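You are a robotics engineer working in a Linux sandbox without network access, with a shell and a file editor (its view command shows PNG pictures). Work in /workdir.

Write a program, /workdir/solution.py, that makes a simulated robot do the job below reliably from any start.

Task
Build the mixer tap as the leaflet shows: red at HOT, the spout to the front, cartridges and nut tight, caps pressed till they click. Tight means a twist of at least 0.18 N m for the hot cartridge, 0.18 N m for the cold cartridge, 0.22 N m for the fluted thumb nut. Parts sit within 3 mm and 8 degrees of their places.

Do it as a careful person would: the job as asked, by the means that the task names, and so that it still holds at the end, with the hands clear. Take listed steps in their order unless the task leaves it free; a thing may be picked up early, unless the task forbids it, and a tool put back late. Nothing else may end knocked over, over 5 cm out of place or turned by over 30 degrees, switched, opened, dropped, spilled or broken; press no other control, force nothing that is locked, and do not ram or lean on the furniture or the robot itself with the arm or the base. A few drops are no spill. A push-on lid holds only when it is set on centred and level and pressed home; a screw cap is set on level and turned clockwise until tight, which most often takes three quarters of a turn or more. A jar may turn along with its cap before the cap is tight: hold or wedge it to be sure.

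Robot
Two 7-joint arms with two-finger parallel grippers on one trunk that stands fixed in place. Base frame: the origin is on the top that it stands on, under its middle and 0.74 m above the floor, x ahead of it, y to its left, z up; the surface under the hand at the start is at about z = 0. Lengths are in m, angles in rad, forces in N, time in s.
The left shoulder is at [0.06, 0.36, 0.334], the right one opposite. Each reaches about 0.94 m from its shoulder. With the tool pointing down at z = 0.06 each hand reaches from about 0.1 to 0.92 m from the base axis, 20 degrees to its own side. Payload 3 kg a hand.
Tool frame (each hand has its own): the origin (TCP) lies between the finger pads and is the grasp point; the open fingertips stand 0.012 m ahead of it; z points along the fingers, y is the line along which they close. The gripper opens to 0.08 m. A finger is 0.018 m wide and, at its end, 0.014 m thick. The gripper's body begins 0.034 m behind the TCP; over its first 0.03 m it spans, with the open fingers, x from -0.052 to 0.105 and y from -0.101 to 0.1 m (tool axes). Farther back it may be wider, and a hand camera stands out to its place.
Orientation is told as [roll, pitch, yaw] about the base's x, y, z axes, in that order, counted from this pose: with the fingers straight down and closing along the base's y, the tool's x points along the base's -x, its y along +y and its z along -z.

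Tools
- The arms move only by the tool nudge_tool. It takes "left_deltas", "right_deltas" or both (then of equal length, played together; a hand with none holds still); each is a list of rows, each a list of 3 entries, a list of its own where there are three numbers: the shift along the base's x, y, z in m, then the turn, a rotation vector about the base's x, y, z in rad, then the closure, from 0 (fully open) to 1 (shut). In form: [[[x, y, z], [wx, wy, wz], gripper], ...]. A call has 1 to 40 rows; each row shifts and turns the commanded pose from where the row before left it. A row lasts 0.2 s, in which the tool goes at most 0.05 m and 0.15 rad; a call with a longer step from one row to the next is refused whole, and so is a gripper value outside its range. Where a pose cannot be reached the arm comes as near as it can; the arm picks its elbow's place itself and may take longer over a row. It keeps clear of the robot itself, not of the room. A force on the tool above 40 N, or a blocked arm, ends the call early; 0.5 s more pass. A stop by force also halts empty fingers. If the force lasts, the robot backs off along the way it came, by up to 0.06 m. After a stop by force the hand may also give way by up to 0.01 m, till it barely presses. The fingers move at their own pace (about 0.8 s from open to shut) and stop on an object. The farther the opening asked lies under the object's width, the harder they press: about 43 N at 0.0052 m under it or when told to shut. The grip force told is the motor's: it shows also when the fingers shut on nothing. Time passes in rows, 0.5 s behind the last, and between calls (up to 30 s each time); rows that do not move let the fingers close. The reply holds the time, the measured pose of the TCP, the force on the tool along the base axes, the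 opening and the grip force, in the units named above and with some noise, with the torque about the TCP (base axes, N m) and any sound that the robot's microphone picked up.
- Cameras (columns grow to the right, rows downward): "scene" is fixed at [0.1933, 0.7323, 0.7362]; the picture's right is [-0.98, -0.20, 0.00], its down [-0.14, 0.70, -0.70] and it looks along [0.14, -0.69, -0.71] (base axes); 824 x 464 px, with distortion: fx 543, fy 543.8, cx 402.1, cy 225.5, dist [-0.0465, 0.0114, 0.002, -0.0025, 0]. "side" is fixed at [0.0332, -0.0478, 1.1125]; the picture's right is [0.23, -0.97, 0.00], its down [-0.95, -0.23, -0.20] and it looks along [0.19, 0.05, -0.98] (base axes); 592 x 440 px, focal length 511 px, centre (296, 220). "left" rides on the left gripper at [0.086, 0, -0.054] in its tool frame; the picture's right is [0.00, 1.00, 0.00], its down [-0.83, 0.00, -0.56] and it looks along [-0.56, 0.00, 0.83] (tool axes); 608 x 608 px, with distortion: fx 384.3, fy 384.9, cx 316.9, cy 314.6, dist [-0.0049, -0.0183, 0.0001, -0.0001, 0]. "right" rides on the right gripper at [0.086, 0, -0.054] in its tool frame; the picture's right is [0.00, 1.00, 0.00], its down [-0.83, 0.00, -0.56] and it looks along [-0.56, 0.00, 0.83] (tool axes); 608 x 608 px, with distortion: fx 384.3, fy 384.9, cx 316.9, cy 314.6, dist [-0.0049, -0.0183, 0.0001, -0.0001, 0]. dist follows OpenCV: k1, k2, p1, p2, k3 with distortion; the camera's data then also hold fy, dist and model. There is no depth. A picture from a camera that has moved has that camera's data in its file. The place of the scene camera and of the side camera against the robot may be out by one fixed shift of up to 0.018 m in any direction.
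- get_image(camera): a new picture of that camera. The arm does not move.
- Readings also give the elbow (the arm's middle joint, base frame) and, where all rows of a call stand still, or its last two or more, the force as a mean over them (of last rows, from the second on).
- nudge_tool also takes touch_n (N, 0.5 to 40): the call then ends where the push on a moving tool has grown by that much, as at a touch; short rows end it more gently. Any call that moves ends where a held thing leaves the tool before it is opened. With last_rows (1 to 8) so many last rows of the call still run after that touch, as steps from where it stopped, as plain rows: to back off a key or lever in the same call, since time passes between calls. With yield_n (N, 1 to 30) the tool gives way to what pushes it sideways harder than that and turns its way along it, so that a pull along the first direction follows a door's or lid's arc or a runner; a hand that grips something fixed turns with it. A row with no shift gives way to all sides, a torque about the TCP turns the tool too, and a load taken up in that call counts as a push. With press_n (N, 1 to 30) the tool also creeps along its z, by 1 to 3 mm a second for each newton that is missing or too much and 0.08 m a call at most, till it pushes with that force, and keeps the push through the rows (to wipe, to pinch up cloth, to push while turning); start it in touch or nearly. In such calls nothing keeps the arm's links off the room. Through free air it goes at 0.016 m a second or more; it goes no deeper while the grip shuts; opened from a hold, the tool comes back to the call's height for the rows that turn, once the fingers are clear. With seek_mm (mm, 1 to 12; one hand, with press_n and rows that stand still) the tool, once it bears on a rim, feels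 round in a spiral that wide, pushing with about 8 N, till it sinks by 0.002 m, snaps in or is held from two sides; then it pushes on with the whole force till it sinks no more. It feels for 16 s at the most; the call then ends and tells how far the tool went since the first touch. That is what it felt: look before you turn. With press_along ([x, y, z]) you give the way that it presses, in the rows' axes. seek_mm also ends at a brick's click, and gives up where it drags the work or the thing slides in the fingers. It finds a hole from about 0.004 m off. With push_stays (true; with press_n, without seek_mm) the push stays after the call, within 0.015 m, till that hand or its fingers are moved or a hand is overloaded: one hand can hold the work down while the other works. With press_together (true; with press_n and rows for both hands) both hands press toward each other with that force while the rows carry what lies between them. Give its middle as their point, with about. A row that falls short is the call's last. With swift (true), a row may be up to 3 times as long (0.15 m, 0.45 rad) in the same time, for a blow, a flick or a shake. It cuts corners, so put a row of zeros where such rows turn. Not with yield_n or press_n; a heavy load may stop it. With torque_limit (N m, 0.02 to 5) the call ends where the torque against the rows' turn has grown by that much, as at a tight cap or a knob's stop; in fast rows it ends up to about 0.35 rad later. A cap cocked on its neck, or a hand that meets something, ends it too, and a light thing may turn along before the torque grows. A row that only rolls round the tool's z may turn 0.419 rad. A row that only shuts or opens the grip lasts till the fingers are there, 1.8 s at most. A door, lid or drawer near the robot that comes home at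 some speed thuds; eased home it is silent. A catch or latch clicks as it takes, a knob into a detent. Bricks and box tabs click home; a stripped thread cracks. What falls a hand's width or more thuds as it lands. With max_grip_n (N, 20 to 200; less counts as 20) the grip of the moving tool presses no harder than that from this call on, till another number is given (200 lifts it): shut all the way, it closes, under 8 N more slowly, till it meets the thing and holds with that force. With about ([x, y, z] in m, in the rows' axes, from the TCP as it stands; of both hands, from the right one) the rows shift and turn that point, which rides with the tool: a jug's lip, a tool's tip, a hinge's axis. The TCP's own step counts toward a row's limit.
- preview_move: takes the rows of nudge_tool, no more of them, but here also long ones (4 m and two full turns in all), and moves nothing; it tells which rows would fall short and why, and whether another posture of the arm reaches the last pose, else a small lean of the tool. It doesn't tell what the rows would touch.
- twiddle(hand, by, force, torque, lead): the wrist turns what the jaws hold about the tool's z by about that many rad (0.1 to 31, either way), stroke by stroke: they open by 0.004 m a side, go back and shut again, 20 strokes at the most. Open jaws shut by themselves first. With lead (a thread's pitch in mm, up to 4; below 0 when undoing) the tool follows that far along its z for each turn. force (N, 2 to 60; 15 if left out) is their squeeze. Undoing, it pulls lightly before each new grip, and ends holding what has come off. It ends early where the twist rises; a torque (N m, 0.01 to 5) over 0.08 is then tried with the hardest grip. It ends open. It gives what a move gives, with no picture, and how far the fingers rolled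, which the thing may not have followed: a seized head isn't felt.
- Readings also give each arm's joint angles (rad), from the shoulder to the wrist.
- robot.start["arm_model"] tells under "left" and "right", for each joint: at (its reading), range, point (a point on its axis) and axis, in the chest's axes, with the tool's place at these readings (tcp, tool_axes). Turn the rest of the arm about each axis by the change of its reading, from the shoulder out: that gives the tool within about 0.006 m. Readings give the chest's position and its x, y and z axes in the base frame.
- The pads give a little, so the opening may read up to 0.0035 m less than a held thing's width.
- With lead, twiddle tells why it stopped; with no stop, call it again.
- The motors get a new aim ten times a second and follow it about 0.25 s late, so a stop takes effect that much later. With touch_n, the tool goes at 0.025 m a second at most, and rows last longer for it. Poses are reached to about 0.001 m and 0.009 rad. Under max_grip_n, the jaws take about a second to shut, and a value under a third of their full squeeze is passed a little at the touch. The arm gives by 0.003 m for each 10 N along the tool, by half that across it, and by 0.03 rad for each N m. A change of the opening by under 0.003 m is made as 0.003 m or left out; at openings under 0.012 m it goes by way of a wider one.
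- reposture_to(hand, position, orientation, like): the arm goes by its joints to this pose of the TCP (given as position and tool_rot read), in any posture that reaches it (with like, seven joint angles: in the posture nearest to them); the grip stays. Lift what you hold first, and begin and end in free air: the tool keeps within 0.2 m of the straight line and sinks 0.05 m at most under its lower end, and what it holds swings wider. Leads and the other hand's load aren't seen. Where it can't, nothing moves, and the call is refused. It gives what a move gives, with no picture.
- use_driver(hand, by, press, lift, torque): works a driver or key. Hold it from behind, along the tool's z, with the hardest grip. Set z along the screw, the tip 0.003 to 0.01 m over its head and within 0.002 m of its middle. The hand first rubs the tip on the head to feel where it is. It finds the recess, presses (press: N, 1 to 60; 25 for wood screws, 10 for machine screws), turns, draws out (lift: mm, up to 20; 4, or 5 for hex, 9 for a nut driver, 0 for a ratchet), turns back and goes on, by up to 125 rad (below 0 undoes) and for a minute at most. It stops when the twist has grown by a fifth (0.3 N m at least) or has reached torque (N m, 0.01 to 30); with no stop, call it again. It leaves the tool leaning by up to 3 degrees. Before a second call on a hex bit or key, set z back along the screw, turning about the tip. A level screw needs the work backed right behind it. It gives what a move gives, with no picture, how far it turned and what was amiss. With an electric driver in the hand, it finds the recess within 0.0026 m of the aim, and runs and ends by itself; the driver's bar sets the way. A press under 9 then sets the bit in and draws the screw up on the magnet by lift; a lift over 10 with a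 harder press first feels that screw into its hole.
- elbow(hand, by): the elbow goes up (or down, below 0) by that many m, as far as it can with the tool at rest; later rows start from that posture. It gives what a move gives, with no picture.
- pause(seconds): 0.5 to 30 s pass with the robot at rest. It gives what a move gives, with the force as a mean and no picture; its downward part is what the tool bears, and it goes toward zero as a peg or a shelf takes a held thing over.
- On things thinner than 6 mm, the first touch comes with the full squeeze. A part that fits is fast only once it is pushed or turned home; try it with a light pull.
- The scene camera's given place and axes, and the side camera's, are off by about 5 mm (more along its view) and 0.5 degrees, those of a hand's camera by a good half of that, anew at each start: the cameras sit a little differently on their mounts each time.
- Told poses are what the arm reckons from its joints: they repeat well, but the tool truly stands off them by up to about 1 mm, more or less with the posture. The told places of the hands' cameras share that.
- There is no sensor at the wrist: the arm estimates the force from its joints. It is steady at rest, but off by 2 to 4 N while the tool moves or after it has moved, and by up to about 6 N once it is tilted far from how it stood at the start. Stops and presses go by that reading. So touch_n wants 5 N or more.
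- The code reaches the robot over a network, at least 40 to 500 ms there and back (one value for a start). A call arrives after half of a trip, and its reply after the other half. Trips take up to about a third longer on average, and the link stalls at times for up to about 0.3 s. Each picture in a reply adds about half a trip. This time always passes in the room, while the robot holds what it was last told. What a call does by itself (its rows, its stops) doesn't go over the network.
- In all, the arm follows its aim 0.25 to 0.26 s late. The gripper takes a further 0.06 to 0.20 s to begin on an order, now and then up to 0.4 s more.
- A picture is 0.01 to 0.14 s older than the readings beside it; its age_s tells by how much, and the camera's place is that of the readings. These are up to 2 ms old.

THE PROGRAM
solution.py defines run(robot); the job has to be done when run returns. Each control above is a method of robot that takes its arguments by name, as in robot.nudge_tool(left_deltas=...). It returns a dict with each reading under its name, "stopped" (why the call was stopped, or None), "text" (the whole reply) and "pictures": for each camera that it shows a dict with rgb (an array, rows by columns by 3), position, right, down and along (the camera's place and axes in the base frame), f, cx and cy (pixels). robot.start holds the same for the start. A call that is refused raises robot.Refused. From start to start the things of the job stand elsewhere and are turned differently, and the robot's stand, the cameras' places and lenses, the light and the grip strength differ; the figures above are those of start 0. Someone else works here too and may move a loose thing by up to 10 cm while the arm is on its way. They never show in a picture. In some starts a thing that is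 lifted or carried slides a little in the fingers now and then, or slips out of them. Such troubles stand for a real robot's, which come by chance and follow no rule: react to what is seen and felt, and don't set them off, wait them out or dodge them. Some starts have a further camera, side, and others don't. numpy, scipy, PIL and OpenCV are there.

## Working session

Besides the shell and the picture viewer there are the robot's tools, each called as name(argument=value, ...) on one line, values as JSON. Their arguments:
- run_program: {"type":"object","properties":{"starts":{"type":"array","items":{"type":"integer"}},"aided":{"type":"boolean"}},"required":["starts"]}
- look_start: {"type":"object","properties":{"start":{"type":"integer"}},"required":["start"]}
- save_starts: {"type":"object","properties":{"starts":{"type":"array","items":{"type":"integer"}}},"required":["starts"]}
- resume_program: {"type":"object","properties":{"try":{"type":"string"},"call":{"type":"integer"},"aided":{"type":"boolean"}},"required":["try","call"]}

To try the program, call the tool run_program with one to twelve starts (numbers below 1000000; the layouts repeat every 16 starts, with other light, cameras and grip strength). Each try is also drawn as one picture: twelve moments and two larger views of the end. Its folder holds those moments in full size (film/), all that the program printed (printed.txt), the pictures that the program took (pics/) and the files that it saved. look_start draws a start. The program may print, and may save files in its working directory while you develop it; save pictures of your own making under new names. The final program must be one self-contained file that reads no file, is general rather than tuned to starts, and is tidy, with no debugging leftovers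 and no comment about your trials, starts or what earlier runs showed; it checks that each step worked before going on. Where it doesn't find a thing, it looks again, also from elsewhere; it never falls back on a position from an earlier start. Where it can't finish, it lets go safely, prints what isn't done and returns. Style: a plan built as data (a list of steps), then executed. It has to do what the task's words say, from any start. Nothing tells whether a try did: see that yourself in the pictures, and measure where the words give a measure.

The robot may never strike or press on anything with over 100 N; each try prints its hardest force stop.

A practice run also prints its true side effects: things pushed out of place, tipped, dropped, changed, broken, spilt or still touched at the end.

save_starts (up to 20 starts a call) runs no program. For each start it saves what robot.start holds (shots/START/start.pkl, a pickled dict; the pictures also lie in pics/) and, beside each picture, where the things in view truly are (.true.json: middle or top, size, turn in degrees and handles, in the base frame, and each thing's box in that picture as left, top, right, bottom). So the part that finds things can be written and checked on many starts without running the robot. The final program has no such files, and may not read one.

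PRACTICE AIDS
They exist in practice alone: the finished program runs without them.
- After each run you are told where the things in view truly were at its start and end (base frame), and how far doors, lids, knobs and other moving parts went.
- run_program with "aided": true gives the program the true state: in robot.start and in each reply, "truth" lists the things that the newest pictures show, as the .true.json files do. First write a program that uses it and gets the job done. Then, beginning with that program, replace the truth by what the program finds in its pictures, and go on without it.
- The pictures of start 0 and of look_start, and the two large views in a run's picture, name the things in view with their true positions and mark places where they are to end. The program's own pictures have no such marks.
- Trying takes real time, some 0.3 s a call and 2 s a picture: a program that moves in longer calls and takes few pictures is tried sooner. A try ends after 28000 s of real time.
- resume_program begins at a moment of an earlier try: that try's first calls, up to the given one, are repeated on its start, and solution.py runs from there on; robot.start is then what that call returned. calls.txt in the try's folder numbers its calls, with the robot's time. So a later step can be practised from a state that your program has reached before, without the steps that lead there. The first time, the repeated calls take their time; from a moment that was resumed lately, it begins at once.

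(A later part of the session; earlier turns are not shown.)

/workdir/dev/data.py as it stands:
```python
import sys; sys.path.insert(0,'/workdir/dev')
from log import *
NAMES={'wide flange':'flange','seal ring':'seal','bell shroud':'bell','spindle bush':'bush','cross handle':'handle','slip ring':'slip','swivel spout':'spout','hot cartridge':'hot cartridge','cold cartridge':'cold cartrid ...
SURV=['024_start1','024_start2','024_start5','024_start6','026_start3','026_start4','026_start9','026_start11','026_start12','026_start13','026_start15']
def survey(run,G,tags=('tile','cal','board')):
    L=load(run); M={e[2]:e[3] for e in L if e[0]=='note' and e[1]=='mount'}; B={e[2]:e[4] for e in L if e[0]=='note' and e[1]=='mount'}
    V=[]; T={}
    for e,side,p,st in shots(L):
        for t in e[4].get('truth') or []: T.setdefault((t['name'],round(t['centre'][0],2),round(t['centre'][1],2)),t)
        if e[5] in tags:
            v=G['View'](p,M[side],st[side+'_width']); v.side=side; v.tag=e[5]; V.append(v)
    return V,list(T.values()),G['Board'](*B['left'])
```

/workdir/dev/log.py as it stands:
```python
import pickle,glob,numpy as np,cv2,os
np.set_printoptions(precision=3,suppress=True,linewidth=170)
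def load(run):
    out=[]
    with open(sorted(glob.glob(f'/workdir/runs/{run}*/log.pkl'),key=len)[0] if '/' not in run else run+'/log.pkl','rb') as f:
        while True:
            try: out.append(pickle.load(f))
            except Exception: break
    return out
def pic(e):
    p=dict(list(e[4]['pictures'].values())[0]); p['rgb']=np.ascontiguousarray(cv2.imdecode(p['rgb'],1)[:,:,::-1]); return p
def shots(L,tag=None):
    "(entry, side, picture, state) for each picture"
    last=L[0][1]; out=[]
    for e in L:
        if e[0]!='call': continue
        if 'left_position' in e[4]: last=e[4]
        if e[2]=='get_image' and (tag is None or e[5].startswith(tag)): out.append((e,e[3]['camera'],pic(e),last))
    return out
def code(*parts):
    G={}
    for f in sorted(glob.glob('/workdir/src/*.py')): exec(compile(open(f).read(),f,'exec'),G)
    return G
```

```bash
cd /workdir && cat src/37_fallen.py; sed -n 1,60p src/75_steps.py; cat dev/ed.py dev/why.py dev/inject.py
```

```text
# ---------------------------------------------------------------- parts that lie anyhow

@dataclass(eq=False)
class Fallen:
    """A part that does not stand on the table as it should."""
    kind: Kind
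    foot: np.ndarray
    axes: np.ndarray
    score: float = 0.0

    @property
    def middle(self):
        return self.foot + self.axes @ self.kind.middle

    @property
    def tilt(self):
        return np.arccos(np.clip(self.axes[2, 2], -1, 1))

    def settled(self):
        """The same as an ordinary part, if it does stand on the table."""
        stands = self.tilt < 0.01 and self.foot[2] < 3 * MM
        return Part(self.kind, point(self.foot, 0), bearing(self.axes[:, 0])) if stands else self

    def moved(self, shift, rotation):
        return replace(self, foot=shift + rotation @ self.foot, axes=rotation @ self.axes)

    def on_edge(self):
        """A flat round part as it stands when it is let go nearly on its edge; None for any other."""
        kind = self.kind
        if kind.limbs or kind.height > kind.radius or abs(self.tilt - np.pi / 2) > 0.19:
            return None
        axes = turn(UP, bearing(self.axes[:, 2])) @ turn([0, 1, 0], np.pi / 2)
        return Fallen(kind, point(self.middle, kind.drum[0] * MM) - axes @ kind.middle, axes)

    def nozzle(self):
        """The nozzle of a spout, as a part of its own."""
        distance, height, radius = self.kind.nozzle[0]
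        foot = self.foot + distance * MM * self.axes[:, 0]
        return Fallen(replace(self.kind, drum=(radius, 0, 2 * height)), foot, self.axes)

    def posts(self):
        kind = self.kind
        balls, radii = kind.balls()
        posts = [post(at, radius, at[2] + radius) for at, radius in zip(self.foot + balls @ self.axes.T, radii)]
        for radius, low, high in np.multiply((kind.drum, *kind.brass), MM):
            ends = self.foot + np.outer([low, high], self.axes[:, 2])
            flat = radius * np.sin(self.tilt)
            inward = min(flat, (high - low) / 2) * self.axes[:, 2]
            posts.append(post(ends[0] + inward, radius, ends[:, 2].max() + flat, ends[1] - inward))
        return posts


def drum_outline(drum, feet, axes, origin):
    """For many poses of a drum, points round its outline as seen from the origin, and the outward way at each.

    A radius below 0 stands for a hole.
    """
    radius, low, high = np.multiply(drum, MM, dtype=np.float32)
    axis = axes[:, None, :, 2]
    middle = feet[:, None] + axis * (low + high) / 2
    sight = unit(middle - origin)
    side = unit(np.cross(axis, sight) + 1e-6)
    up, deep = np.cross(sight, side), np.cross(axis, side)
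    facing = dot(axis, sight)
    angles = np.r_[(np.arange(12) + 0.5) * np.pi / 6, 0, 0, np.pi, np.pi]
    cosine, sine = heading(angles).T[:, :, None].astype(np.float32)
    ends = np.r_[np.sign(sine[:12, 0]), -0.5, 0.5, -0.5, 0.5][:, None].astype(np.float32) * np.sign(dot(axis, up))
    points = middle + radius * (cosine * side + sine * np.sign(facing) * deep) + ends * axis * (high - low) / 2
    return points, unit((abs(facing) + 0.01) * cosine * side + sine * up)


def limb_outline(kind, feet, axes, origin):
    """The same for the limbs of a part."""
    core, along = kind.limb_points(0, 0)
    radius = norm(kind.limb_points(1, 0)[0] - core, axis=1)[::2, None].astype(np.float32)
    core, along = (v[::2].astype(np.float32) @ axes.swapaxes(1, 2) for v in (core, along))
    aside = unit(np.cross(along, core + feet[:, None] - origin))
    return feet[:, None] + np.hstack([core + radius * aside, core - radius * aside]), np.hstack([aside, -aside])


def outlines(kind, feet, axes, origin):
    """The outlines of the pieces of a part, each with its tint."""
    origin = origin.astype(np.float32)
    drums = [kind.drum] + [(-kind.hole, *kind.drum[1:])] * bool(kind.hole)
    found = [(kind.tint, *drum_outline(drum, feet, axes, origin)) for drum in drums]
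    found += [(golden, *drum_outline(drum, feet, axes, origin)) for drum in kind.brass[::2]]
    return found + ([(kind.tint, *limb_outline(kind, feet, axes, origin))] if kind.limbs else [])


def colour_fit(views, kind, feet, axes, blur):
    """For many poses of a part, how well its colours stand out along its outline, from -1 to 1."""
    total, weight = 0, 0
    for view in views:
        for tint, points, outward in outlines(kind, feet, axes, view.origin):
            on, off = (view.project(points + side * blur * outward) for side in (-1, 1))
            seen = sample(view.unhidden, (on + off) / 2)
            total += np.sum(seen * contrast(kind, *(sample(view.tinted(tint), pixels) for pixels in (on, off))), 1)
            weight += np.sum(0.6 * seen + 0.4, 1)
    return total / weight


def rim_fit(views, kind, feet, axes):
    """For many poses of a part, how sharply the edges show that it turns to the camera, from 0 to 1."""
    under = kind.under or [(radius, kind.height - height) for radius, height in kind.rims]
    rims = [(*rim, 1) for rim in kind.rims] + [(*rim, -1) for rim in under]
    ring = circle(20)
    radii, heights, ends = np.repeat(rims, len(ring), 0).T[..., None]
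    ring, back = np.tile(ring, (len(rims), 1)), axes.swapaxes(1, 2)
    on_rims, radial = feet[:, None] + MM * (radii * ring + heights * UP) @ back, ring @ back
    total, weight = 0, 0
    for view in views:
        toward = unit(view.origin - on_rims)
        shown = ends * dot(toward, back[:, None, 2]) > 0.15
        shown |= (radii > 0.92 * kind.drum[0]) & (dot(toward, radial) > 0)
        edges = [(on_rims, np.cross(back[:, None, 2], radial), shown[..., 0])]
        edges += [(points, np.cross(outward, toward[:, :1]), 1)
                  for _, points, outward in outlines(kind, feet, axes, view.origin)]
        for points, ways, shown in edges:
            across, along, seen = edge_slopes(view, points, ways)
            sharp = np.clip(across - along, 0, None)
            total += np.sum(shown * seen * sharp / (sharp + 0.03), 1)
            weight += np.sum(shown * (0.6 * seen + 0.4), 1)
    return total / (weight + 10)


def fittest(middles, axes, scores, count, crowd, shift, spin):
    """The numbers of the best poses that differ by so much, with no more than a crowd of them at one place."""
    order, best = np.argsort(-scores), []
    while len(best) < count and len(order):
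        best.append(order[0])
        apart = norm(middles[order] - middles[order[0]], axis=1)
        turned = np.sum(axes[order] * axes[order[0]], (1, 2)) < 1 + 2 * np.cos(spin)
        crowded = np.sum(norm(middles[best] - middles[order[0]], axis=1) < 0.02) >= crowd
        order = order[apart > 0.02 if crowded else (apart > shift) | turned]
    return best


def evolve(score, middles, axes, rounds, places, random):
    """Poses ever nearer to those that score best at some places: in each round the best breed others round them."""
    for parents, children, shift, spin in rounds:
        scores = np.concatenate([score(middles[i:i + 2000], axes[i:i + 2000]) for i in range(0, len(middles), 2000)])
        best = fittest(middles, axes, scores, parents, parents / places, 2 * shift, 2 * spin)
        sizes = np.sqrt(np.arange(children) / children)[:, None]
        middles = np.vstack(middles[best, None] + shift * sizes * random.normal(size=(len(best), children, 3)))
        spins = Rotation.from_rotvec(np.vstack(spin * sizes * random.normal(size=(len(best), children, 3))))
        axes = spins.as_matrix() @ np.repeat(axes[best], children, 0)
        middles, axes = middles.astype(np.float32), axes.astype(np.float32)
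    return middles, axes, scores[best]


# ---------------------------------------------------------------- the steps

@dataclass(frozen=True)
class Survey:
    def __str__(self):
        return 'find the board and the parts'

    def do(self, job):
        job.room.settle_round(job.find_board())
        job.survey()
        job.search()


@dataclass(frozen=True)
class Fit:
    """Takes a part and sets it on a seat. Heights are those of its foot, in mm."""
    part: str
    seat: str
    entry: float
    caught: float
    home: float
    push: float = 0
    yaw: float = 0

    def __str__(self):
        return f'set the {self.part} on the {self.seat} seat'

    def do(self, job):
        kind = KINDS[self.part]
        count = kind.limbs or 18
        yaws = job.room.board.yaw + self.yaw + np.arange(count) * 2 * np.pi / count
        heights = self.entry * MM, self.caught * MM, self.home * MM
        goal = Goal(lambda arm: arm.board.seat(self.seat), *heights, yaws, self.push)
        part = job.fallen_home(kind, self.seat, goal) or job.deliver(job.fetch(kind, goal), goal)
        job.room.fitted[self.seat, self.home] = part
        tag(job, 'done ' + kind.name); job.arms[0].look()
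        job.arms[0].leave()


@dataclass(frozen=True)
class Centre:
    """Pinches a seal together with its seat from two sides, so that it cannot stay caught on the seat's rim."""
    seat: str
    tips: float     # the height of the fingertips

    def __str__(self):
        return f'centre the seal on the {self.seat} seat'

    def do(self, job):
        seal = job.topmost()
        for yaw in job.room.board.yaw + np.radians([45, 135]):
            job.arms[0].leave()
            job.pinch(lambda arm: point(arm.board.seat(self.seat), self.tips * MM + FINGERTIPS), yaw, 46 * MM,
                      job.stack(self.seat), seal.kind.grip)
        tag(job, 'centred')
        sits = seal_sits(job.arms[0].look(), seal)
        job.arms[0].leave()
        if not sits:
            job.unseat('the seal does not sit as it should')

def edit(p,*pairs):
    s=open('/workdir/src/'+p).read()
    for a,b in pairs:
        if isinstance(a,tuple):
            i=s.index(a[0]); j=s.index(a[1],i) if a[1] else len(s); s=s[:i]+b+s[j:]
        else:
            assert s.count(a)==1,(p,a,s.count(a)); s=s.replace(a,b)
    open('/workdir/src/'+p,'w').write(s)
import sys,pickle,os; sys.path.insert(0,'/workdir/dev')
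from plantest import *
import plantest
def cached(run):
    f=f'/workdir/tmp/room_{run}.pkl'
    if not os.path.exists(f):
        job=setup(run); r=job.room
        pickle.dump(((r.board.xy,r.board.yaw),r.leaflet,[(p.kind.name,p.foot,p.yaw,p.score) for p in r.parts],[(k.xy,k.yaw) for k in r.racks],job.link.robot.start),open(f,'wb'))
    b,leaf,parts,racks,start=pickle.load(open(f,'rb')); fk=F(); fk.start=start
    job=Job(fk); B=Board(*b); job.room.settle_round(B); job.room.leaflet=leaf
    for a in job.arms: a.board=B
    job.room.parts=[Part(KINDS[n],*r) for n,*r in parts]; job.room.racks=[Rack(*k) for k in racks]
    return job
def comps(arm,joints,other):
    tcp, axes, _, _ = arm.chain.forward(joints)
    hand = hand_surface(0.06, 0.022) @ axes.T + tcp; links=arm.chain.links(joints)
    trunk = trunk_posts(arm.room.shoulders)
    t, a, _, _ = arm.other.chain.forward(other)
    others = np.vstack([arm.other.chain.links(other), t + np.array([[0, 0.05, -0.05], [0, -0.05, -0.05]]) @ a.T])
    return np.array([gap_to_posts(hand, trunk), gap_to_posts(links[6:], trunk[:2]) - LINK_RADIUS,
            norm(hand[:, None] - links[None, :5], axis=-1).min() - LINK_RADIUS,
            norm(hand[:, None] - others, axis=-1).min() - LINK_RADIUS - 0.025,
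            norm(links[:, None] - others, axis=-1).min() - 2 * LINK_RADIUS - 0.025])
def why(arm,pose,hold,part):
    o=hold.openings()
    if hand_at(pose,o[0])[:,2].min()<0.8*MM: return ' tab'
    if max(arm.room.gap(hand_at(pose,x),passed_round(part)) for x in o)<=0.8*MM: return ' obj'
    q,s=arm.posture(pose)
    if q is None: return '   .'
    g=comps(arm,q,arm.other.resting_joints())
    if arm.gap_of_wrist(q)<0: return ' wri'
    w=approach(arm,pose,o,passed_round(part))
    if g.min()>-0.01 and not w: return ' gat'
    return f"{'TPSHL'[g.argmin()]}{g.min()*1e3:.0f}".rjust(4)
def table(job,part):
    H=list(upright_holds(part,True)); leans=sorted({h.lean for _,_,h in H})
    for arm in job.arms:
        print(arm.side, part.kind.name, (part.foot*1e3).round())
        for i,l in enumerate(leans):
            row=sorted([(wrap(p.yaw),p,h) for _,p,h in H if h.lean==l],key=lambda e:e[0])
            if not i: print('     ',''.join(f'{y:4.1f} ' for y,_,_ in row))
            print(f'{l:5.2f}',' '.join(why(arm,p,h,part) for _,p,h in row))
def snapshot(run,n):
    "the room of a run as it stood at call n, rebuilt with the present code"
    f=f'/workdir/tmp/snap_{run}_{n}.pkl'
    if not os.path.exists(f):
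        from replay import replay
        j,g=replay(run,n); r=j.room
        pl=lambda p:(p.kind.name,p.foot,p.yaw,p.score) if type(p).__name__=='Part' else (p.kind.name,{k:getattr(p,k) for k in p.__dataclass_fields__ if k!='kind'})
        pickle.dump(((r.board.xy,r.board.yaw),r.leaflet,[pl(p) for p in r.parts],[(k.xy,k.yaw) for k in r.racks],{k:pl(p) for k,p in r.fitted.items()},load(run)[0][1],{k:v for k,v in j.link.readings.items() if k!='pictures'},[a.side for a in j.arms]),open(f,'wb'))
    b,leaf,parts,racks,fitted,start,readings,order=pickle.load(open(f,'rb')); fk=F(); fk.start=start
    job=Job(fk); B=Board(*b); job.room.settle_round(B); job.room.leaflet=leaf; job.link.readings=readings
    job.arms.sort(key=lambda a:order.index(a.side))
    for a in job.arms: a.board=B; a.take_measured_pose()
    mk=lambda p:Part(KINDS[p[0]],*p[1:]) if len(p)>2 else Fallen(KINDS[p[0]],**p[1])
    job.room.parts=[mk(p) for p in parts]; job.room.racks=[Rack(*k) for k in racks]; job.room.fitted={k:mk(p) for k,p in fitted.items()}
    return job
if __name__=='__main__':
    job=cached(sys.argv[1]); xy=np.array(eval(sys.argv[2]))*MM
    part=min(job.room.parts,key=lambda p:norm(p.foot[:2]-xy))
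    if len(sys.argv)>3: job.room.parts=[part]
    table(job,part)


class Butter(Spy):
    "Practice only: opens the jaws for a moment in the middle of some carries."
    P = 0.3; KINDS = None
    def __init__(s, robot):
        super().__init__(robot); s.job = None; s.done = set()
        s.rng = np.random.default_rng(int(abs(robot.start['pictures']['scene']['position'][0]) * 1e7) % 100000)
    def nudge_tool(s, **kw):
        call = _Spy.__getattr__(s, 'nudge_tool')
        key = next(k for k in kw if k.endswith('_deltas')); rows = kw[key]; step = len(s.job.room.fitted)
        arm = s.job.arms[0]
        if s.tag.startswith('carry') and arm.hold and len(rows) > 5 and len(kw) == 1 and step not in s.done:
            s.done.add(step)
            if s.rng.random() < s.P and (not s.KINDS or arm.hold.kind.name in s.KINDS):
                k = int(s.rng.integers(1, len(rows) - 2))
                g = max(0.0, 1 - (float(arm.read('width')) + 0.008) / 0.08)
                call(**{key: (rows[:k] + [[r[0], r[1], g] for r in rows[k:k + 3]])[:40]})
                note(s.job, 'drop', arm.hold.kind.name, k, len(rows))
                print('dropped', arm.hold.kind.name, end='; ')
                return call(**{key: [arm.row()]})
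        return call(**kw)


_Job = Job
def Job(robot):
    robot.job = _Job(robot)
    return robot.job
_Spy = Spy
def run(robot, _run=run):
    global Spy
    Spy = lambda r: Butter(r)
    _run(robot)
```

```bash
cd /workdir && cat src/60_grasp.py; sed -n 1,120p src/30_parts.py
```

```text
# ---------------------------------------------------------------- choosing how to take and to set down

@dataclass(frozen=True)
class Hold:
    """How a part sits between the jaws."""
    kind: Kind
    foot: np.ndarray    # in the tool frame
    lean: float         # the lean of the tool at which the part is upright, or as nearly so as it can be set down
    twist: float        # the part's yaw less the tool's
    across: float       # its size between the jaws
    surface: np.ndarray  # points on it, in the tool frame
    loose: bool = False  # only good for putting it aside
    fallen: Fallen = None  # a part that is not held upright, in the tool frame

    @property
    def tilt(self):
        """What the part keeps of its tilt when it is set down."""
        return self.fallen.moved(0, attitude(0, self.lean)).tilt if self.fallen else 0.0

    def pose(self, foot, yaw):
        """The pose of the tool that has the part upright at this place with this yaw."""
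        return Pose(foot - attitude(yaw - self.twist, self.lean) @ self.foot, yaw - self.twist, self.lean)

    def foot_at(self, tcp, axes):
        return tcp + axes @ self.foot

    def openings(self):
        return [min(0.078, self.across + 2 * clear * MM) for clear in (10, 4)]

    def narrowest(self):
        return 0.6 * min(self.across, (self.kind.squashed or self.kind.width) * MM)

    def fits(self, width):
        """Whether the jaws are as far apart as they should be in this hold."""
        if self.loose:
            return self.narrowest() < width < self.across + 4 * MM
        kind = self.kind
        return (kind.squashed or kind.width) - 3 < width / MM < kind.width + (4.5 if kind.flats else 3)


def upright_holds(part, loose):
    """The ways to take an upright part, each as a cost, a pose and a hold; the least leaning first."""
    kind = part.kind
    by_spokes, between_spokes = kind.limbs > 1 and loose, kind.limbs > 1 and not loose
    count = 4 if kind.limbs and not loose else kind.flats or (12 if kind.limbs == 1 else 24)
    across = SPOKES_ACROSS if by_spokes else 2 * kind.radius * MM
    for lean in LEANS:
        sine, cosine = np.sin(lean), np.cos(lean)
        tips = max(kind.tips, 1.8 - part.foot[2] / MM)
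        if kind.height < 6 and tips > kind.tips and 0 < lean < (np.inf if kind.squashed and not loose else 0.6):
            continue  # slanting fingertips would ride up over so thin a ring, or push a soft one aside
        if between_spokes and lean:
            if lean < 0.5:
                continue  # the fingertips would wedge on a spoke; leaned farther, their corners fit between two
            tips = 5.5
        foot = -MM * np.array([max(0, 12 * sine - 9 * cosine), 0, tips + 12 * cosine + 9 * sine]) @ attitude(0, lean)
        for twist in (np.arange(count) + 0.5 * (kind.limbs and not by_spokes)) * 2 * np.pi / count:
            hold = Hold(kind, foot, lean, twist, across, kind.footprint(twist) @ attitude(0, lean) + foot, by_spokes)
            yield 2.5 * lean, hold.pose(part.foot, part.yaw), hold


def contact_points(part, jaws):
    """For each jaw, as they close along this line, the points at which it meets a part; and the size between them."""
    kind = part.kind
    points = np.vstack([MM * (radius * circle(48) + z * UP) for radius, low, high in (kind.drum, *kind.brass)
                        for z in np.linspace(low, high, 8)]) @ part.axes.T + part.foot
    along = points @ jaws
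    contacts = [points[abs(along - end) < 0.5 * MM] for end in (along.min(), along.max())]
    return contacts, SPOKES_ACROSS if kind.limbs > 1 else np.ptp(along)


def set_down(part, pose, across, righting):
    """The hold in which a fallen part, taken at this pose, comes nearest to upright on the table."""
    held = part.moved(-pose.at @ pose.axes, pose.axes.T)
    surface, axes = held.foot + part.kind.hull() @ held.axes.T, held.axes
    hand = hand_surface(0.06, 0.022)
    best = None
    for lean in [pose.lean] + righting * list(np.arange(STEEP_LEANS[0], STEEP_LEANS[-1] + 0.01, 0.05)):
        turned = attitude(0, lean)
        lowest = (surface @ turned[2]).min()
        tilt = np.arccos(np.clip(turned[2] @ axes[:, 2], -1, 1))
        fall = MM + lowest - (hand @ turned[2]).min()  # what it falls when the hand is as low as it goes
        if best is None or (tilt < best.tilt - 0.04 and fall < (0 if tilt > 1.2 else 3 * MM)):
            foot = point(turned @ held.middle, lowest) @ turned
            best = Hold(part.kind, foot, lean, bearing(turned @ axes[:, 0]), across, surface, True, held)
    return best


def fallen_grasp(part, room, yaw, lean):
    """The best place for the jaws on a fallen part at one attitude: its cost, the pose and the size between them."""
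    axes = attitude(yaw, lean)
    contacts, across = contact_points(part, axes[:, 1])
    hand = hand_surface(round(min(0.078, across + 0.008), 3), 0.012) @ axes.T
    places = part.middle + grid(span(0.024, 1.5 * MM), [0], span(0.024, 1.5 * MM)) @ axes.T
    sides = (np.moveaxis((side - places[:, None]) @ axes, -1, 0) for side in contacts)
    covered = np.min([np.mean((abs(x) < 8 * MM) & (abs(z - MM) < 10 * MM), 1) for x, _, z in sides], 0)
    if not covered.any():
        return None
    costs = 2 * (1 - covered / covered.max()) + 20 * norm(places - part.middle - 3 * MM * part.axes[:, 2], axis=1)
    possible = (covered > 0.25 * covered.max()) & (places[:, 2] + hand[:, 2].min() > 1.2 * MM)
    order = np.flatnonzero(possible)[np.argsort(costs[possible])]
    for some in np.split(order, range(12, len(order), 12)) if len(order) else ():
        gaps = room.gap(hand + places[some, None])
        if gaps.max() > MM:
            costs = costs[some] + np.where(gaps > MM, np.clip(1 - gaps / (4 * MM), 0, 1), np.inf)
            return costs.min(), Pose(places[some[costs.argmin()]], yaw, lean), across
    return None


def fallen_holds(part, room, righting):
    """The ways to take a fallen part, the best first: so that leaning the hand rights it, or else anyhow."""
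    steps = np.arange(0, 24, (3 if np.sin(part.tilt) < 0.2 else 12) if righting else 1)
    attitudes = grid(bearing(part.axes[:, 2]) + steps * np.pi / 12, STEEP_LEANS if righting else LEANS)
    gripped = part.nozzle() if righting and part.kind.nozzle and part.tilt > 0.8 else part
    most_tilt = 1.73 if part.tilt > 2 else part.kind.steady  # from upside down it takes two turns
    found = []
    for cost, pose, across in filter(None, (fallen_grasp(gripped, room, *some) for some in attitudes)):
        hold = set_down(part, pose, across, righting)
        if not righting or hold.tilt < most_tilt:
            cost += 8 * max(0, hold.tilt - 0.05) if righting else 20 + 50 * across
            found.append((cost + 0.5 * abs(pose.lean) + 0.3 * abs(hold.lean), pose, hold))
    return sorted(found, key=lambda entry: entry[0])


def passed_round(part):
    """What the open jaws need not be checked against, since they pass round it."""
    return [] if part.kind.limbs or isinstance(part, Fallen) else [part]


@dataclass(frozen=True)
class Approach:
    """A way down to a pose: the arm, the pose, the place in free air from which it comes, and the jaws' opening."""
    arm: Arm
    pose: Pose
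    gate: Pose
    opening: float
    joints: np.ndarray
    cost: float


def approach(arm, pose, openings, without=(), above=0.0):
    """The way straight down to a pose from at least that far above it, or None where there is none."""
    if hand_at(pose, openings[0])[:, 2].min() < 0.8 * MM:
        return None
    for penalty, opening in enumerate(openings):
        gap = arm.room.gap(hand_at(pose, opening), without)
        if gap > 3 * MM:
            break
    joints, strain = arm.posture(pose) if gap > 0.8 * MM else (None, 0)
    if joints is None:
        return None
    resting = arm.other.resting_joints()
    robot_gap = arm.gaps(joints, resting)[1]
    if robot_gap < -0.01 or arm.gap_of_wrist(joints) < 0:
        return None
    for out, behind in ((0, arm), (0.04, arm), (0.04, arm.other), (0.08, arm), (0.08, arm.other)):
        outward = point(out * heading(behind.bearing_to(pose.at)), 0)
        gate = pose.level(max(TRAVEL_HEIGHT, pose.at[2] + above)).moved(outward)
        high, high_strain = arm.posture(gate)
        if high is not None and abs(high - joints).max() < 1 and min(arm.gaps(high, resting)) > 0.018:
            tight = np.clip(1 - gap / 0.006, 0, 1) + 3 * np.clip(1 - robot_gap / 0.03, 0, 2)
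            cost = (strain + high_strain) / 2 + tight + 0.3 * penalty + 10 * out
            return Approach(arm, pose, gate, opening, joints, cost)
    return None


@dataclass(frozen=True)
class Goal:
    """Where a part is to go. Heights are those of its foot."""
    spot: Callable      # its place on the table or the board, as a given arm finds it
    entry: float        # the top of what it has to pass over
    caught: float       # the highest at which it may be let go
    home: float
    yaws: np.ndarray
    push: float = 0     # the force that it needs to stay

    def foot(self, arm, z):
        return point(self.spot(arm), z)


def cheapest(approaches, extra):
    """The approach with the least cost, with an extra cost added to each; or None."""
    return min(filter(None, approaches), key=lambda way: way.cost + extra(way), default=None)


def delivery(arm, hold, goal, refused):
    """The best way to bring a held part to its goal, as low as the hand can go; or None."""
    for z in np.linspace(goal.home, goal.caught - 0.7 * MM, 4):
        poses = [hold.pose(goal.foot(arm, z), yaw) for yaw in goal.yaws]
        best = cheapest((approach(arm, pose, hold.openings()[1:], above=goal.entry + 0.025 - z)
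                         for pose in poses if not like_any(arm, pose, refused)),
                        lambda way: 0.1 * abs(way.joints[6] - arm.read('joint angles')[6]))
        if best:
            return replace(best, cost=best.cost + 0.3 * (z - goal.home) / (goal.caught - goal.home))
    return None


def like_any(arm, pose, refused):
    return any(old.arm is arm and norm(old.pose.at - pose.at) < 0.02 and abs(old.pose.lean - pose.lean) < 0.1
               and abs(wrap(old.pose.yaw - pose.yaw)) < 0.4 for old in refused)


def righting_test(arms, hold):
    """A function that tells whether a held part, laid down at a place with a yaw, stands there or can be righted."""
    if hold.tilt < hold.kind.steady:
        return lambda foot, yaw: True
    room = arms[0].room
    origin = point(room.board.xy - [0.15, 0], 0)
    laid = hold.pose(origin, 0)
    part = hold.fallen.moved(laid.at, laid.axes)
    holds = fallen_holds(part, replace(room, board=None, parts=[part], racks=[], fitted={}), True)[:3]

    def test(foot, yaw):
        there = ((Pose(foot + turn(UP, yaw) @ (pose.at - origin), pose.yaw + yaw, pose.lean), again)
                 for _, pose, again in holds)
        ways = (approach(arm, pose, again.openings()) for pose, again in there for arm in arms)
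        return any(way and way.cost < 1.5 for way in ways)
    return test


def choose_grasp(arms, part, goal, refused):
    """The best approach and hold by which a part can be taken and, if there is a goal, brought to it."""
    @lru_cache(None)
    def delivery_cost(arm, lean, twist):
        found = delivery(arm, replace(hold, twist=twist), goal, refused)
        return found.cost if found else np.inf

    best, least = (None, None), np.inf
    period = part.kind.limbs and 2 * np.pi / part.kind.limbs
    if isinstance(part, Fallen):
        holds = (entry for righting in (True, False) for entry in fallen_holds(part, arms[0].room, righting))
    else:
        holds = upright_holds(part, loose=goal is None)
    for own_cost, pose, hold in takewhile(lambda entry: entry[0] < least, holds):
        for switching, arm in enumerate(arms):
            cost = own_cost + 0.4 * switching
            if cost < least and not like_any(arm, pose, refused):
                found = approach(arm, pose, hold.openings(), passed_round(part))
                if found and cost + found.cost < least:
                    twist = round(wrap(hold.twist, period), 3) if period else 0
                    cost += found.cost + (delivery_cost(arm, hold.lean, twist) if goal else 0)
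                    if cost < least:
                        best, least = (found, hold), cost
    return best


# ---------------------------------------------------------------- the parts

@dataclass(frozen=True, eq=False)
class Kind:
    """A kind of part. Lengths are in mm, heights count from its foot, and limbs run along its x."""
    name: str
    count: int
    radius: float
    height: float
    tint: Callable      # the colour in which it stands out
    drum: tuple         # radius, lower and upper end of its body in that colour
    face: float         # the height of its upper face
    bands: tuple        # pairs of radii: one on the face, one off it
    rims: tuple         # radius and height of its sharp round edges, as seen from above
    under: tuple        # the same from below; none where both ends are alike
    tips: float         # the height to which the fingertips come down on it
    width: float        # what the jaws read on it
    racked: float = 0   # the height of its foot where it comes on a rack
    brass: tuple = ()   # further drums, of brass
    hole: float = 0     # the radius of the hole through a thin ring
    limbs: int = 0      # how many stand out round it, evenly spaced
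    limb: tuple = ()    # distance, height and radius along one of them
    nozzle: tuple = ()  # the same for what hangs from its end
    flats: int = 0      # how many flats it has for the jaws
    squashed: float = 0  # what the jaws read on a soft ring with nothing inside it
    grip: float = 200   # the hardest that it may be gripped, in N
    steady: float = 0.5  # the tilt from which it settles upright when it is let go

    @property
    def middle(self):
        return UP * (self.drum[1] + self.drum[2]) / 2 * MM

    def limb_points(self, aside, lift):
        """Points along every limb, moved by these shares of its radius, and the way that each limb runs."""
        path = np.array(self.limb, float)
        along = np.linspace(path[0, 0], path[-1, 0], 24 // self.limbs)
        height, radius = (np.interp(along, path[:, 0], path[:, i]) for i in (1, 2))
        points = np.c_[along, aside * radius, height + lift * radius] * MM
        ways = np.gradient(points, axis=0)
        turns = turn(UP, np.arange(self.limbs) * 2 * np.pi / self.limbs)
        return [np.vstack(v @ turns.swapaxes(1, 2)) for v in (points, ways / norm(ways, axis=1)[:, None])]

    def footprint(self, yaw):
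        """Points round the ground that it covers."""
        points = [np.zeros(3), self.radius * MM * circle(10)]
        if self.limbs:
            points.append(self.limb_points(0, 0)[0][2::3] * [1.2, 1.2, 0])
        return np.vstack(points) @ turn(UP, yaw).T

    def balls(self):
        """The middles and radii of balls that make up its limbs."""
        found = MM * np.reshape([[x, 0, z, radius] for x, z, radius in self.nozzle], (-1, 4))
        if self.limbs:
            core, side = (self.limb_points(aside, 0)[0][1::2] for aside in (0, 1))
            found = np.vstack([found, np.c_[core, norm(side - core, axis=1)]])
        return found[:, :3], found[:, 3]

    @lru_cache(None)
    def hull(self, share=1.0):
        """Points all round its outside, or round this share of its thickness."""
        rims = [MM * (share * radius * circle(12) + end * UP)
                for radius, *ends in (self.drum, *self.brass) for end in ends]
        limbs = [at + share * radius * np.r_[np.eye(3), -np.eye(3)] for at, radius in zip(*self.balls())]
        return np.vstack(rims + limbs)


def cartridge(name, tint):
    return Kind(name, count=1, radius=14.5, height=56.5, tint=tint, drum=(12, 21, 30.2), face=30,
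                bands=((8.5, 18),), rims=((4, 55.4), (12, 30.2)), under=((7, 0),), tips=14, width=24,
                racked=6, brass=((13, 10, 21), (7, 0, 10), (4, 30, 56)), flats=6, steady=0.16)


def cap(name, tint):
    return Kind(name, count=1, radius=11, height=12, tint=tint, drum=(11, 0, 10), face=10,
                bands=((8, 14.5), (1, 14.5)), rims=((11, 10),), under=((11, 0), (4.2, 0)), tips=0, width=20.7)


KINDS = {kind.name: kind for kind in (
    Kind('spout', count=1, radius=18, height=32, tint=pale, drum=(18, 0, 31), face=31.5,
         bands=((13, 6), (15.5, 21)), rims=((9.4, 30.6), (18, 30.6), (10.6, 32)), under=((18, 0), (9.4, 0)),
         tips=22, width=35.2, limbs=1, limb=((22, 14.5, 7.5), (45, 17, 7.5), (72, 36, 7.5), (95, 38, 7.5)),
         nozzle=((108, 10, 9.5), (107, 30, 8))),
    Kind('handle', count=2, radius=15, height=14, tint=pale, drum=(13.6, 0, 13), face=13,
         bands=((10.5, 5.5),), rims=((8, 13), (13.6, 12), (12, 14)), under=(),
         tips=0, width=27.6, limbs=4, limb=((16.5, 7, 3.7), (20.5, 7, 3.7), (23.5, 7, 5), (26, 7, 5))),
    cartridge('hot cartridge', red),
    cartridge('cold cartridge', blue),
    Kind('flange', count=2, radius=26, height=10, tint=pale, drum=(25.5, 0, 9.5), face=9.5,
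         bands=((18, 13), (22, 27.5)), rims=((15.6, 9.7), (24.6, 9.2)), under=((15.6, 0), (26, 0)),
         tips=0, width=50.3),
    Kind('slip ring', count=2, radius=17, height=5, tint=pale, drum=(17, 0, 5), face=5,
         bands=((12.5, 6), (14.5, 20)), rims=((9.4, 4.4), (17, 4.8)), under=(),
         tips=0, width=32.5, racked=24, hole=9.4),
    Kind('seal', count=2, radius=15.2, height=5.5, tint=dark, drum=(14.8, 2, 3.5), face=4,
         bands=((13.3, 5.5), (13.3, 18.5)), rims=((15.2, 2.5), (11.6, 3.6)), under=(),
         tips=0.5, width=28.6, racked=24, hole=11.6, squashed=13.5, grip=20),
    Kind('bell', count=2, radius=20.5, height=43, tint=pale, drum=(20, 0, 41), face=42,
         bands=((7.5, 2), (14.5, 22)), rims=((4.8, 43), (19.2, 40), (16, 43)), under=((20.5, 0), (18, 0)),
         tips=29, width=39.5),
    Kind('bush', count=2, radius=7.5, height=12.5, tint=pale, drum=(7.5, 0, 12.5), face=12,
         bands=((6, 2), (6, 10.5)), rims=((4.4, 12), (7.5, 12)), under=(),
         tips=0, width=14.1),
    cap('red cap', red),
    cap('blue cap', blue),
    Kind('nut', count=1, radius=17, height=20.5, tint=pale, drum=(16.5, 0, 16), face=15,
         bands=((11, 20), (2, 20)), rims=((16.5, 13.5), (12.8, 17.5)), under=((17, 0), (4.5, 0)),
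         tips=5, width=33))}


@dataclass(eq=False)
class Part:
    kind: Kind
    foot: np.ndarray
    yaw: float = 0.0
    score: float = 0.0

    def posts(self):
        kind, z = self.kind, self.foot[2]
        if kind.flats:
            return [post(self.foot, kind.radius * MM, z + kind.face * MM),
```

```bash
cd /workdir && sed -n 120,266p src/30_parts.py; sed -n 60,200p src/75_steps.py; cat dev/plantest.py | head -40
```

```text
            return [post(self.foot, kind.radius * MM, z + kind.face * MM),
                    post(self.foot, 4.5 * MM, z + kind.height * MM)]
        posts = [post(self.foot, kind.radius * MM, z + kind.height * MM)]
        for i in range(kind.limbs):
            way = MM * heading(self.yaw + i * 2 * np.pi / kind.limbs)
            for (start, _, _), (end, height, radius) in zip(kind.limb, kind.limb[1:]):
                end += 15 * (end > 90)
                posts.append(post(self.foot[:2] + start * way, radius * MM, z + (height + radius) * MM,
                                  self.foot[:2] + end * way))
        return posts


@dataclass(eq=False)
class Rack:
    xy: np.ndarray
    yaw: float

    def posts(self):
        along, across = heading(self.yaw), heading(self.yaw + np.pi / 2)
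        strips = [self.xy + aside * across for aside in (-0.016, 0, 0.016)]
        posts = [post(middle - 0.068 * along, 0.009, RACK_TOP, middle + 0.068 * along) for middle in strips]
        return posts + [post(self.xy + end * along, 0.0125, 0.024) for end in (-0.054, 0.054)]

    def holds(self, xy):
        return min(norm(self.xy + place * heading(self.yaw) - xy[:2]) for place in (-0.054, 0, 0.054)) < 0.012


# ---------------------------------------------------------------- finding things

def steepness(view, points):
    """The weight of a view at these points: the more, the more steeply it looks down on them."""
    rays = points - view.origin.astype(points.dtype)
    return (rays[..., 2] ** 2 / np.sum(rays ** 2, -1)) ** 3


def contrast(kind, on, off):
    """How well points on a part stand out from points off it, from -1 to 1."""
    return np.clip((on - off) / (0.3 if kind.tint is red else 0.15), -1, 1)


def face_map(views, area, kind, foot):
    """For each place in the area, how much it looks like this kind's face; and whether any view shows it."""
    z, (rows, columns) = foot + kind.face * MM, area.xy.shape[:2]
    margin = int(np.max(kind.bands) * MM / area.step) + 1
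    ways = heading(np.arange(16) * np.pi / 8 + 0.1) * MM / area.step
    total = weight = np.zeros((rows, columns), np.float32)
    for view in views:
        tones, seen = area.lay_out(view, z)
        values = np.pad(kind.tint(tones), margin)

        def ring(radius):
            return [values[i:i + rows, j:j + columns] for i, j in np.rint(margin + ways * radius).astype(int)]

        score = np.min([sum(contrast(kind, *pair) for pair in zip(ring(on), ring(off))) for on, off in kind.bands], 0)
        share = cv2.erode(seen.astype(np.uint8), np.ones((2 * margin - 3,) * 2)) * steepness(view, area.points(z))
        total, weight = total + share * score / len(ways), weight + share
    return total / (weight + 0.01), weight > 0.1


def limb_fit(views, kind, foot):
    """The turn at which limbs show best round a face, and how well they show."""
    yaws = np.arange(0, 2 * np.pi / kind.limbs, 0.02)
    turns = turn(UP, yaws).swapaxes(1, 2)
    middle, left, right = (kind.limb_points(aside, lift)[0] @ turns + foot
                           for aside, lift in ((0, 0.5), (2, 0), (-2, 0)))
    total, weight = 0, 0
    for view in views:
        on, *off = (kind.tint(sample(view.tones, view.project(points))) for points in (middle, left, right))
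        share = (view.sees(left) & view.sees(right)) * steepness(view, middle)
        total, weight = total + np.sum(share * contrast(kind, on, np.maximum(*off)), 1), weight + share.sum(1)
    scores = total / (weight + 0.5)
    near_best = np.clip(scores - 0.8 * scores.max(), 0, None)
    return np.angle(near_best @ np.exp(1j * kind.limbs * yaws)) / kind.limbs, scores.max()


def spindle_shows(views, kind, foot):
    """How well a brass spindle shows over the middle of a coloured face."""
    tip = foot + UP * (kind.height - 2) * MM
    collar = foot + (8.5 * circle(8) + kind.face * UP) * MM
    scores = [np.median(contrast(kind, *(kind.tint(sample(view.tones, view.project(p))) for p in (collar, tip))))
              + np.clip(brown(sample(view.tones, view.project(tip))) / 0.1, -1, 0)
              for view in views if view.sees(tip)]
    return np.median(scores) if scores else 0.0


def candidates(views, area, kind, foot, allowed=True):
    """Places in the area that look like an upright part of this kind with its foot at that height."""
    scores, _ = face_map(views, area, kind, foot)
    parts = []
    for score, xy in area.peaks(scores * allowed, 0.02, 40):
        if score > 0.55:
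            part = Part(kind, point(xy, foot), score=score)
            if kind.limbs:
                part.yaw, shown = limb_fit(views, kind, part.foot)
                part.score = min(score, shown + 0.3)
            if kind.flats:
                part.score = min(score, spindle_shows(views, kind, part.foot) + 0.3)
            parts.append(part)
    return sorted(parts, key=lambda part: -part.score)


def blend(views, area, z, tint):
    """One tint on a level plane, from all views together."""
    total, weight = np.zeros(area.xy.shape[:2], np.float32), 1e-9
    for view in views:
        tones, seen = area.lay_out(view, z)
        share = seen * steepness(view, area.points(z))
        total, weight = total + share * tint(tones), weight + share
    return total / weight


def find_racks(views, area, allowed):
    """The wooden racks, as oblongs of brown."""
    wood = np.where(allowed, np.clip(blend(views, area, RACK_TOP, brown) / 0.1, 0, 1), 0).astype(np.float32)
    offsets = span(0.09, area.step)
    yaws = np.arange(0, np.pi, np.pi / 60)
    scores = []
    for yaw in yaws:
        along, across = abs(grid(offsets, offsets) @ heading(np.array([yaw, yaw + np.pi / 2])).T).T
        inside, near = (along < 0.075) & (across < 0.024), (along < 0.085) & (across < 0.034)
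        edge = inside & ((along > 0.07) | (across > 0.015))
        kernel = edge / edge.sum() - (near & ~inside) / (near & ~inside).sum()
        scores.append(cv2.filter2D(wood, -1, kernel.reshape(len(offsets), -1)))
    best = np.argmax(scores, 0).astype(np.float32)
    return [Rack(xy, yaws[int(round(float(area.value_at(best, xy))))])
            for score, xy in area.peaks(np.max(scores, 0), 0.09, 2) if score > 0.55]


def find_leaflet(views, board):
    """The two ends of the foot of the leaflet, which stands behind the board; None where it doesn't show."""
    area = Area(board.xy + [0.25, 0], (0.17, 0.55), 2 * MM)
    paleness = blend(views, area, 0.0, lambda tones: tones[..., 0] + pale(tones))
    paper = (paleness > np.median(paleness[:40]) + 0.6).astype(np.uint8)
    paper = cv2.morphologyEx(paper, cv2.MORPH_CLOSE, np.ones((5, 5)))
    count, labels, stats, _ = cv2.connectedComponentsWithStats(paper)
    if count < 2 or stats[1:, cv2.CC_STAT_AREA].max() < 3000:
        return None
    paper = labels == 1 + stats[1:, cv2.CC_STAT_AREA].argmax()
    columns = np.flatnonzero(paper.any(0))
    x, y = area.xy[paper.argmax(0)[columns], columns].T
    half = len(x) // 3
    slope = np.median((x[half:] - x[:-half]) / (y[half:] - y[:-half]))
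    offset = np.median(x - slope * y)
    on_foot = y[x - slope * y - offset < 0.008]
    return np.array([[offset + slope * end, end] for end in (on_foot.min(), on_foot.max())], float)




@dataclass(frozen=True)
class Tighten:
    """Screws the topmost part of a seat down until it is tight."""
    seat: str
    grip: float     # the height of the grasp point over the part's foot
    home: float
    pitch: float
    torque: float

    def __str__(self):
        return f'tighten the part on the {self.seat} seat'

    @staticmethod
    def awkwardness(way):
        """The cost of a folded elbow, and of a wrist that has too little room for half a turn."""
        kinematics = way.arm.chain
        clockwise = -np.sign(kinematics.forward(way.joints)[3][6, 2])
        off_centre = way.joints[6] + clockwise * np.pi / 2 - (kinematics.low[6] + kinematics.high[6]) / 2
        return 5 * max(0, way.joints[3] - 2.6) + abs(off_centre)

    def screw(self, job, part, by):
        """Turns the part on by an angle, or off by one below 0. True where the twist rose to the torque."""
        count = part.kind.flats or 12
        way = job.stand_over(lambda arm: point(arm.board.seat(self.seat), part.foot[2] + self.grip * MM),
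                             part.yaw + np.arange(count) * 2 * np.pi / count, (2 * part.kind.radius + 12) * MM,
                             job.stack(self.seat), self.awkwardness)
        arm = way.arm
        tag(job, 'tighten')
        job.refused.append(way)
        arm.glide(way.pose.moved(0.03 * UP), 0.02)
        if not job.reach(arm, way.pose):
            raise Trouble(f'the hand does not come down round the {part.kind.name}')
        reply = arm.move('twiddle', hand=arm.side, by=by, force=20, torque=self.torque * (1 if by > 0 else 2),
                         lead=float(np.copysign(self.pitch, by)))
        arm.take_measured_pose()
        arm.opening = float(arm.read('width'))
        rolled = np.copysign(float(re.search(r'fingers rolled: (\S+)', reply['text'])[1]), by)
        part.foot[2] = max(self.home * MM, part.foot[2] - rolled / (2 * np.pi) * self.pitch * MM)
        note(job, 'twiddle', part.kind.name, rolled, part.foot[2], reply['stopped'])
        if arm.opening < way.opening - 5 * MM:
            arm.set_opening(way.opening)
        if 'passed its limit' in reply['text']:
            raise Trouble(f'the hand was stopped while turning the {part.kind.name}')
        job.refused.pop()
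        arm.leave()
        return 'rose to the torque' in reply['text']

    def do(self, job):
        part, jams = job.topmost(), 0
        top = (self.home + part.kind.height) * MM
        for _ in range(20):
            if jams < 2 and self.screw(job, part, 3 * np.pi):
                height = job.touch_top(self.seat, top + 0.014, top - 3 * MM, 0.0)
                job.arms[0].leave()
                note(job, 'gauge', part.kind.name, height and height - top)
                part.foot[2] = (height or top) - part.kind.height * MM
                if height and height < top + 1.8 * MM:
                    return
                jams += 1
        self.screw(job, part, -9.5 * np.pi)
        job.unseat(f'the {part.kind.name} does not come tight')


@dataclass(frozen=True)
class Press:
    """Presses the topmost part of a seat home with the fingertips."""
    seat: str
    opening: float
    home: float
    slack: float    # how far over its home it may end
    click: bool = False

    def __str__(self):
        return f'press the part on the {self.seat} seat home'

    def do(self, job):
        part = job.topmost()
        reach = (part.kind.height + 12) * MM
        way = job.stand_over(lambda arm: point(arm.board.seat(self.seat), self.home * MM + reach),
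                             job.room.board.yaw + np.arange(8) * np.pi / 4, self.opening * MM, job.stack(self.seat))
        arm = way.arm
        tag(job, 'press ' + part.kind.name)
        arm.glide(way.pose.moved(0.02 * UP), 0.02)
        job.link.sounds.clear()
        for force in (6, 14, 27, 36):
            arm.feel(way.pose.moved(-0.014 * UP), force, 2 * MM if force < 10 else 0.7 * MM)
            over = arm.read('position')[2] - way.pose.at[2]
            clicked = self.click and any('snap' in sound or 'click' in sound for sound in job.link.sounds)
            note(job, 'press', part.kind.name, self.home * MM + over, list(job.link.sounds), force)
            home = clicked or (abs(over) < self.slack * MM and force > (30 if self.click else 10))
            arm.glide(way.pose.moved((over + 2 * MM) * UP), 0.01)
            if home:
                break
        arm.leave()
        if not home:
            job.unseat(f'the {part.kind.name} does not go home')
        part.foot[2] = self.home * MM


@dataclass(frozen=True)
class Swivel:
    """Turns the spout on its post until it points to the front, or by some degrees to the left of it."""
    offset: float
    slack: float
    clamped: bool = False  # under the tight nut, which a turn may loosen

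    def __str__(self):
        return 'turn the spout to the front'

    def do(self, job):
        spout = next(part for part in job.stack('middle') if part.kind.name == 'spout')
        wanted = job.room.board.yaw + np.pi + np.radians(self.offset)
        tube = point(0.084 * heading(wanted), spout.foot[2] + 0.042)
        for _ in range(4):
            arm = job.arms[0]
            tag(job, 'spout')
            views = arm.look_at(spout.foot + tube * [0.7, 0.7, 0.4], 0.2, 0, (0.6, 0.45, 0.75, 0.3))
            if not views:
                job.use(arm.other)
                continue
            seen = replace(spout, foot=point(arm.board.seat('middle'), spout.foot[2]), yaw=wanted)
            spout.yaw = refine(views[0], seen, yaw=0.5).yaw
            note(job, 'swivel', np.degrees(spout.yaw - wanted), self.offset)
            if abs(spout.yaw - wanted) < np.radians(self.slack):
                return
            job.pinch(lambda arm: point(arm.board.seat('middle'), 0) + tube, wanted, FULL_OPENING, [spout])
            job.arms[0].leave()
            if self.clamped:
                raise Undone('the spout had to be turned under the nut')
        raise Trouble('the spout does not turn to the front')


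import sys,time; sys.path.insert(0,'/workdir/dev')
from data import *
G=code(); G['note']=G['tag']=lambda *a:None; globals().update(G)
class F:
    class Refused(Exception): pass
def setup(run):
    V,T,B=survey(run,G,('tile',)); f=F(); f.start=load(run)[0][1]
    job=Job(f); job.room.settle_round(B); job.room.leaflet=find_leaflet(V,B)
    for a in job.arms: a.board=B
    job.room.take_stock(V,Area([.33,B.xy[1]],(.36,.66),1.5*MM),job.loose()); return job
if __name__=='__main__':
  for run in (sys.argv[1:] or SURV):
    job=setup(run); out=[]
    for st in PLAN:
        if isinstance(st,Fit):
            kind=KINDS[st.part]; count=kind.limbs or 18
            yaws=job.room.board.yaw+(st.yaw or 0)+np.arange(count)*2*np.pi/count
            goal=Goal(lambda arm: arm.board.seat(st.seat),st.entry*MM,st.caught*MM,st.home*MM,yaws,st.push)
            parts=sorted(job.room.of_kind(kind),key=lambda p:norm(p.foot[:2]-goal.spot(job.arms[0]))); t0=time.time(); res=None
            for wanted in (goal,None):
                for p in parts:
                    way,hold=choose_grasp(job.arms,p,wanted,[])
                    if way: res=wanted; break
                if way: break
            if not way: out.append(f'**{st.part} NONE {parts[0].foot.round(2)}'); p=parts[0]
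            else:
                d=delivery(way.arm,hold,goal,[]); job.arms=[way.arm,way.arm.other]
                out.append(f"{st.part[:4]}:{way.arm.side[0]}{hold.lean:g} c{way.cost:.1f}"+(f"+{d.cost:.1f}" if d else ' **REGRASP')+(f" up{((d.pose.at+d.pose.axes@hold.foot)[2]-goal.home)*1e3:.1f}" if d and (d.pose.at+d.pose.axes@hold.foot)[2]-goal.home>1e-4 else '')+f" {time.time()-t0:.0f}s")
            job.room.parts.remove(p); job.room.fitted[st.seat,st.home]=Part(kind,point(goal.spot(job.arms[0]),goal.home),yaws[0])
        elif isinstance(st,(Tighten,Press)): list(job.room.fitted.values())[-1].foot[2]=st.home*MM
    print(run,job.room.board.xy.round(2),' | '.join(out),flush=True)
```

```bash
cd /workdir && python dev/notes.py 044_start42 2>&1 | cut -c1-220 | tail -50; ls runs | tail -30
```

```text
70 sift cold cartridge 0.41>0.87 [238, -312, 34] t0 | true [238, -311, 34] t0
76 sift seal 0.56>0.56 [264, -251, 16] t55 | true [442, -162, 15] t90
82 sift seal 0.53>0.58 [246, -260, 21] t27 | true [442, -162, 15] t90
89 sift seal 0.53>0.57 [539, 7, 14] t66 | true [370, 48, 49] t0
97 sift seal 0.62>0.60 [424, -38, 15] t66 | true [370, 48, 49] t0
103 sift seal 0.59>0.55 [424, -70, 16] t65 | true [442, -162, 15] t90
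109 sift seal 0.58>0.49 [425, -117, 14] t66 | true [442, -162, 15] t90
115 felt seal None
134 plan seal left [243, -257, 39] yaw 1.5 lean 0.35 
139 pre seal [243, -257, 24] [247, -256, 24] face -0.01 | true [442, -162, 15] t90
139 TROUBLE the seal is not where it was
158 sift seal 0.97>0.46 [438, -163, 12] t60 | true [442, -162, 15] t90
164 sift seal 0.50>0.53 [264, -252, 17] t54 | true [442, -162, 15] t90
170 sift seal 0.43>0.75 [264, -301, 17] t86 | true [442, -162, 15] t90
176 sift seal 0.42>0.45 [261, -275, 20] t66 | true [442, -162, 15] t90
200 sift seal 0.34>0.47 [442, -163, 16] t75 | true [442, -162, 15] t90
206 sift seal 0.30>0.52 [264, -252, 18] t57 | true [442, -162, 15] t90
230 sift seal 0.38>0.53 [264, -252, 17] t57 | true [442, -162, 15] t90
236 sift seal 0.32>0.71 [261, -332, 20] t90 | true [442, -162, 15] t90
236 plan seal right [270, -302, 26] yaw 3.0 lean -0.55 ASIDE
244 TROUBLE the jaws did not close on the seal as they should
040_start21
040_start22
040_start23
040_start24
040_start26
040_start27
040_start28
040_start31
041_start1
041_start13
041_start14
041_start22
041_start28
041_start3
041_start5
041_start9
042_start32
042_start33
042_start34
042_start35
042_start36
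042_start37
042_start38
042_start39
042_start40
042_start41
042_start42
042_start43
043_start42
044_start42
```

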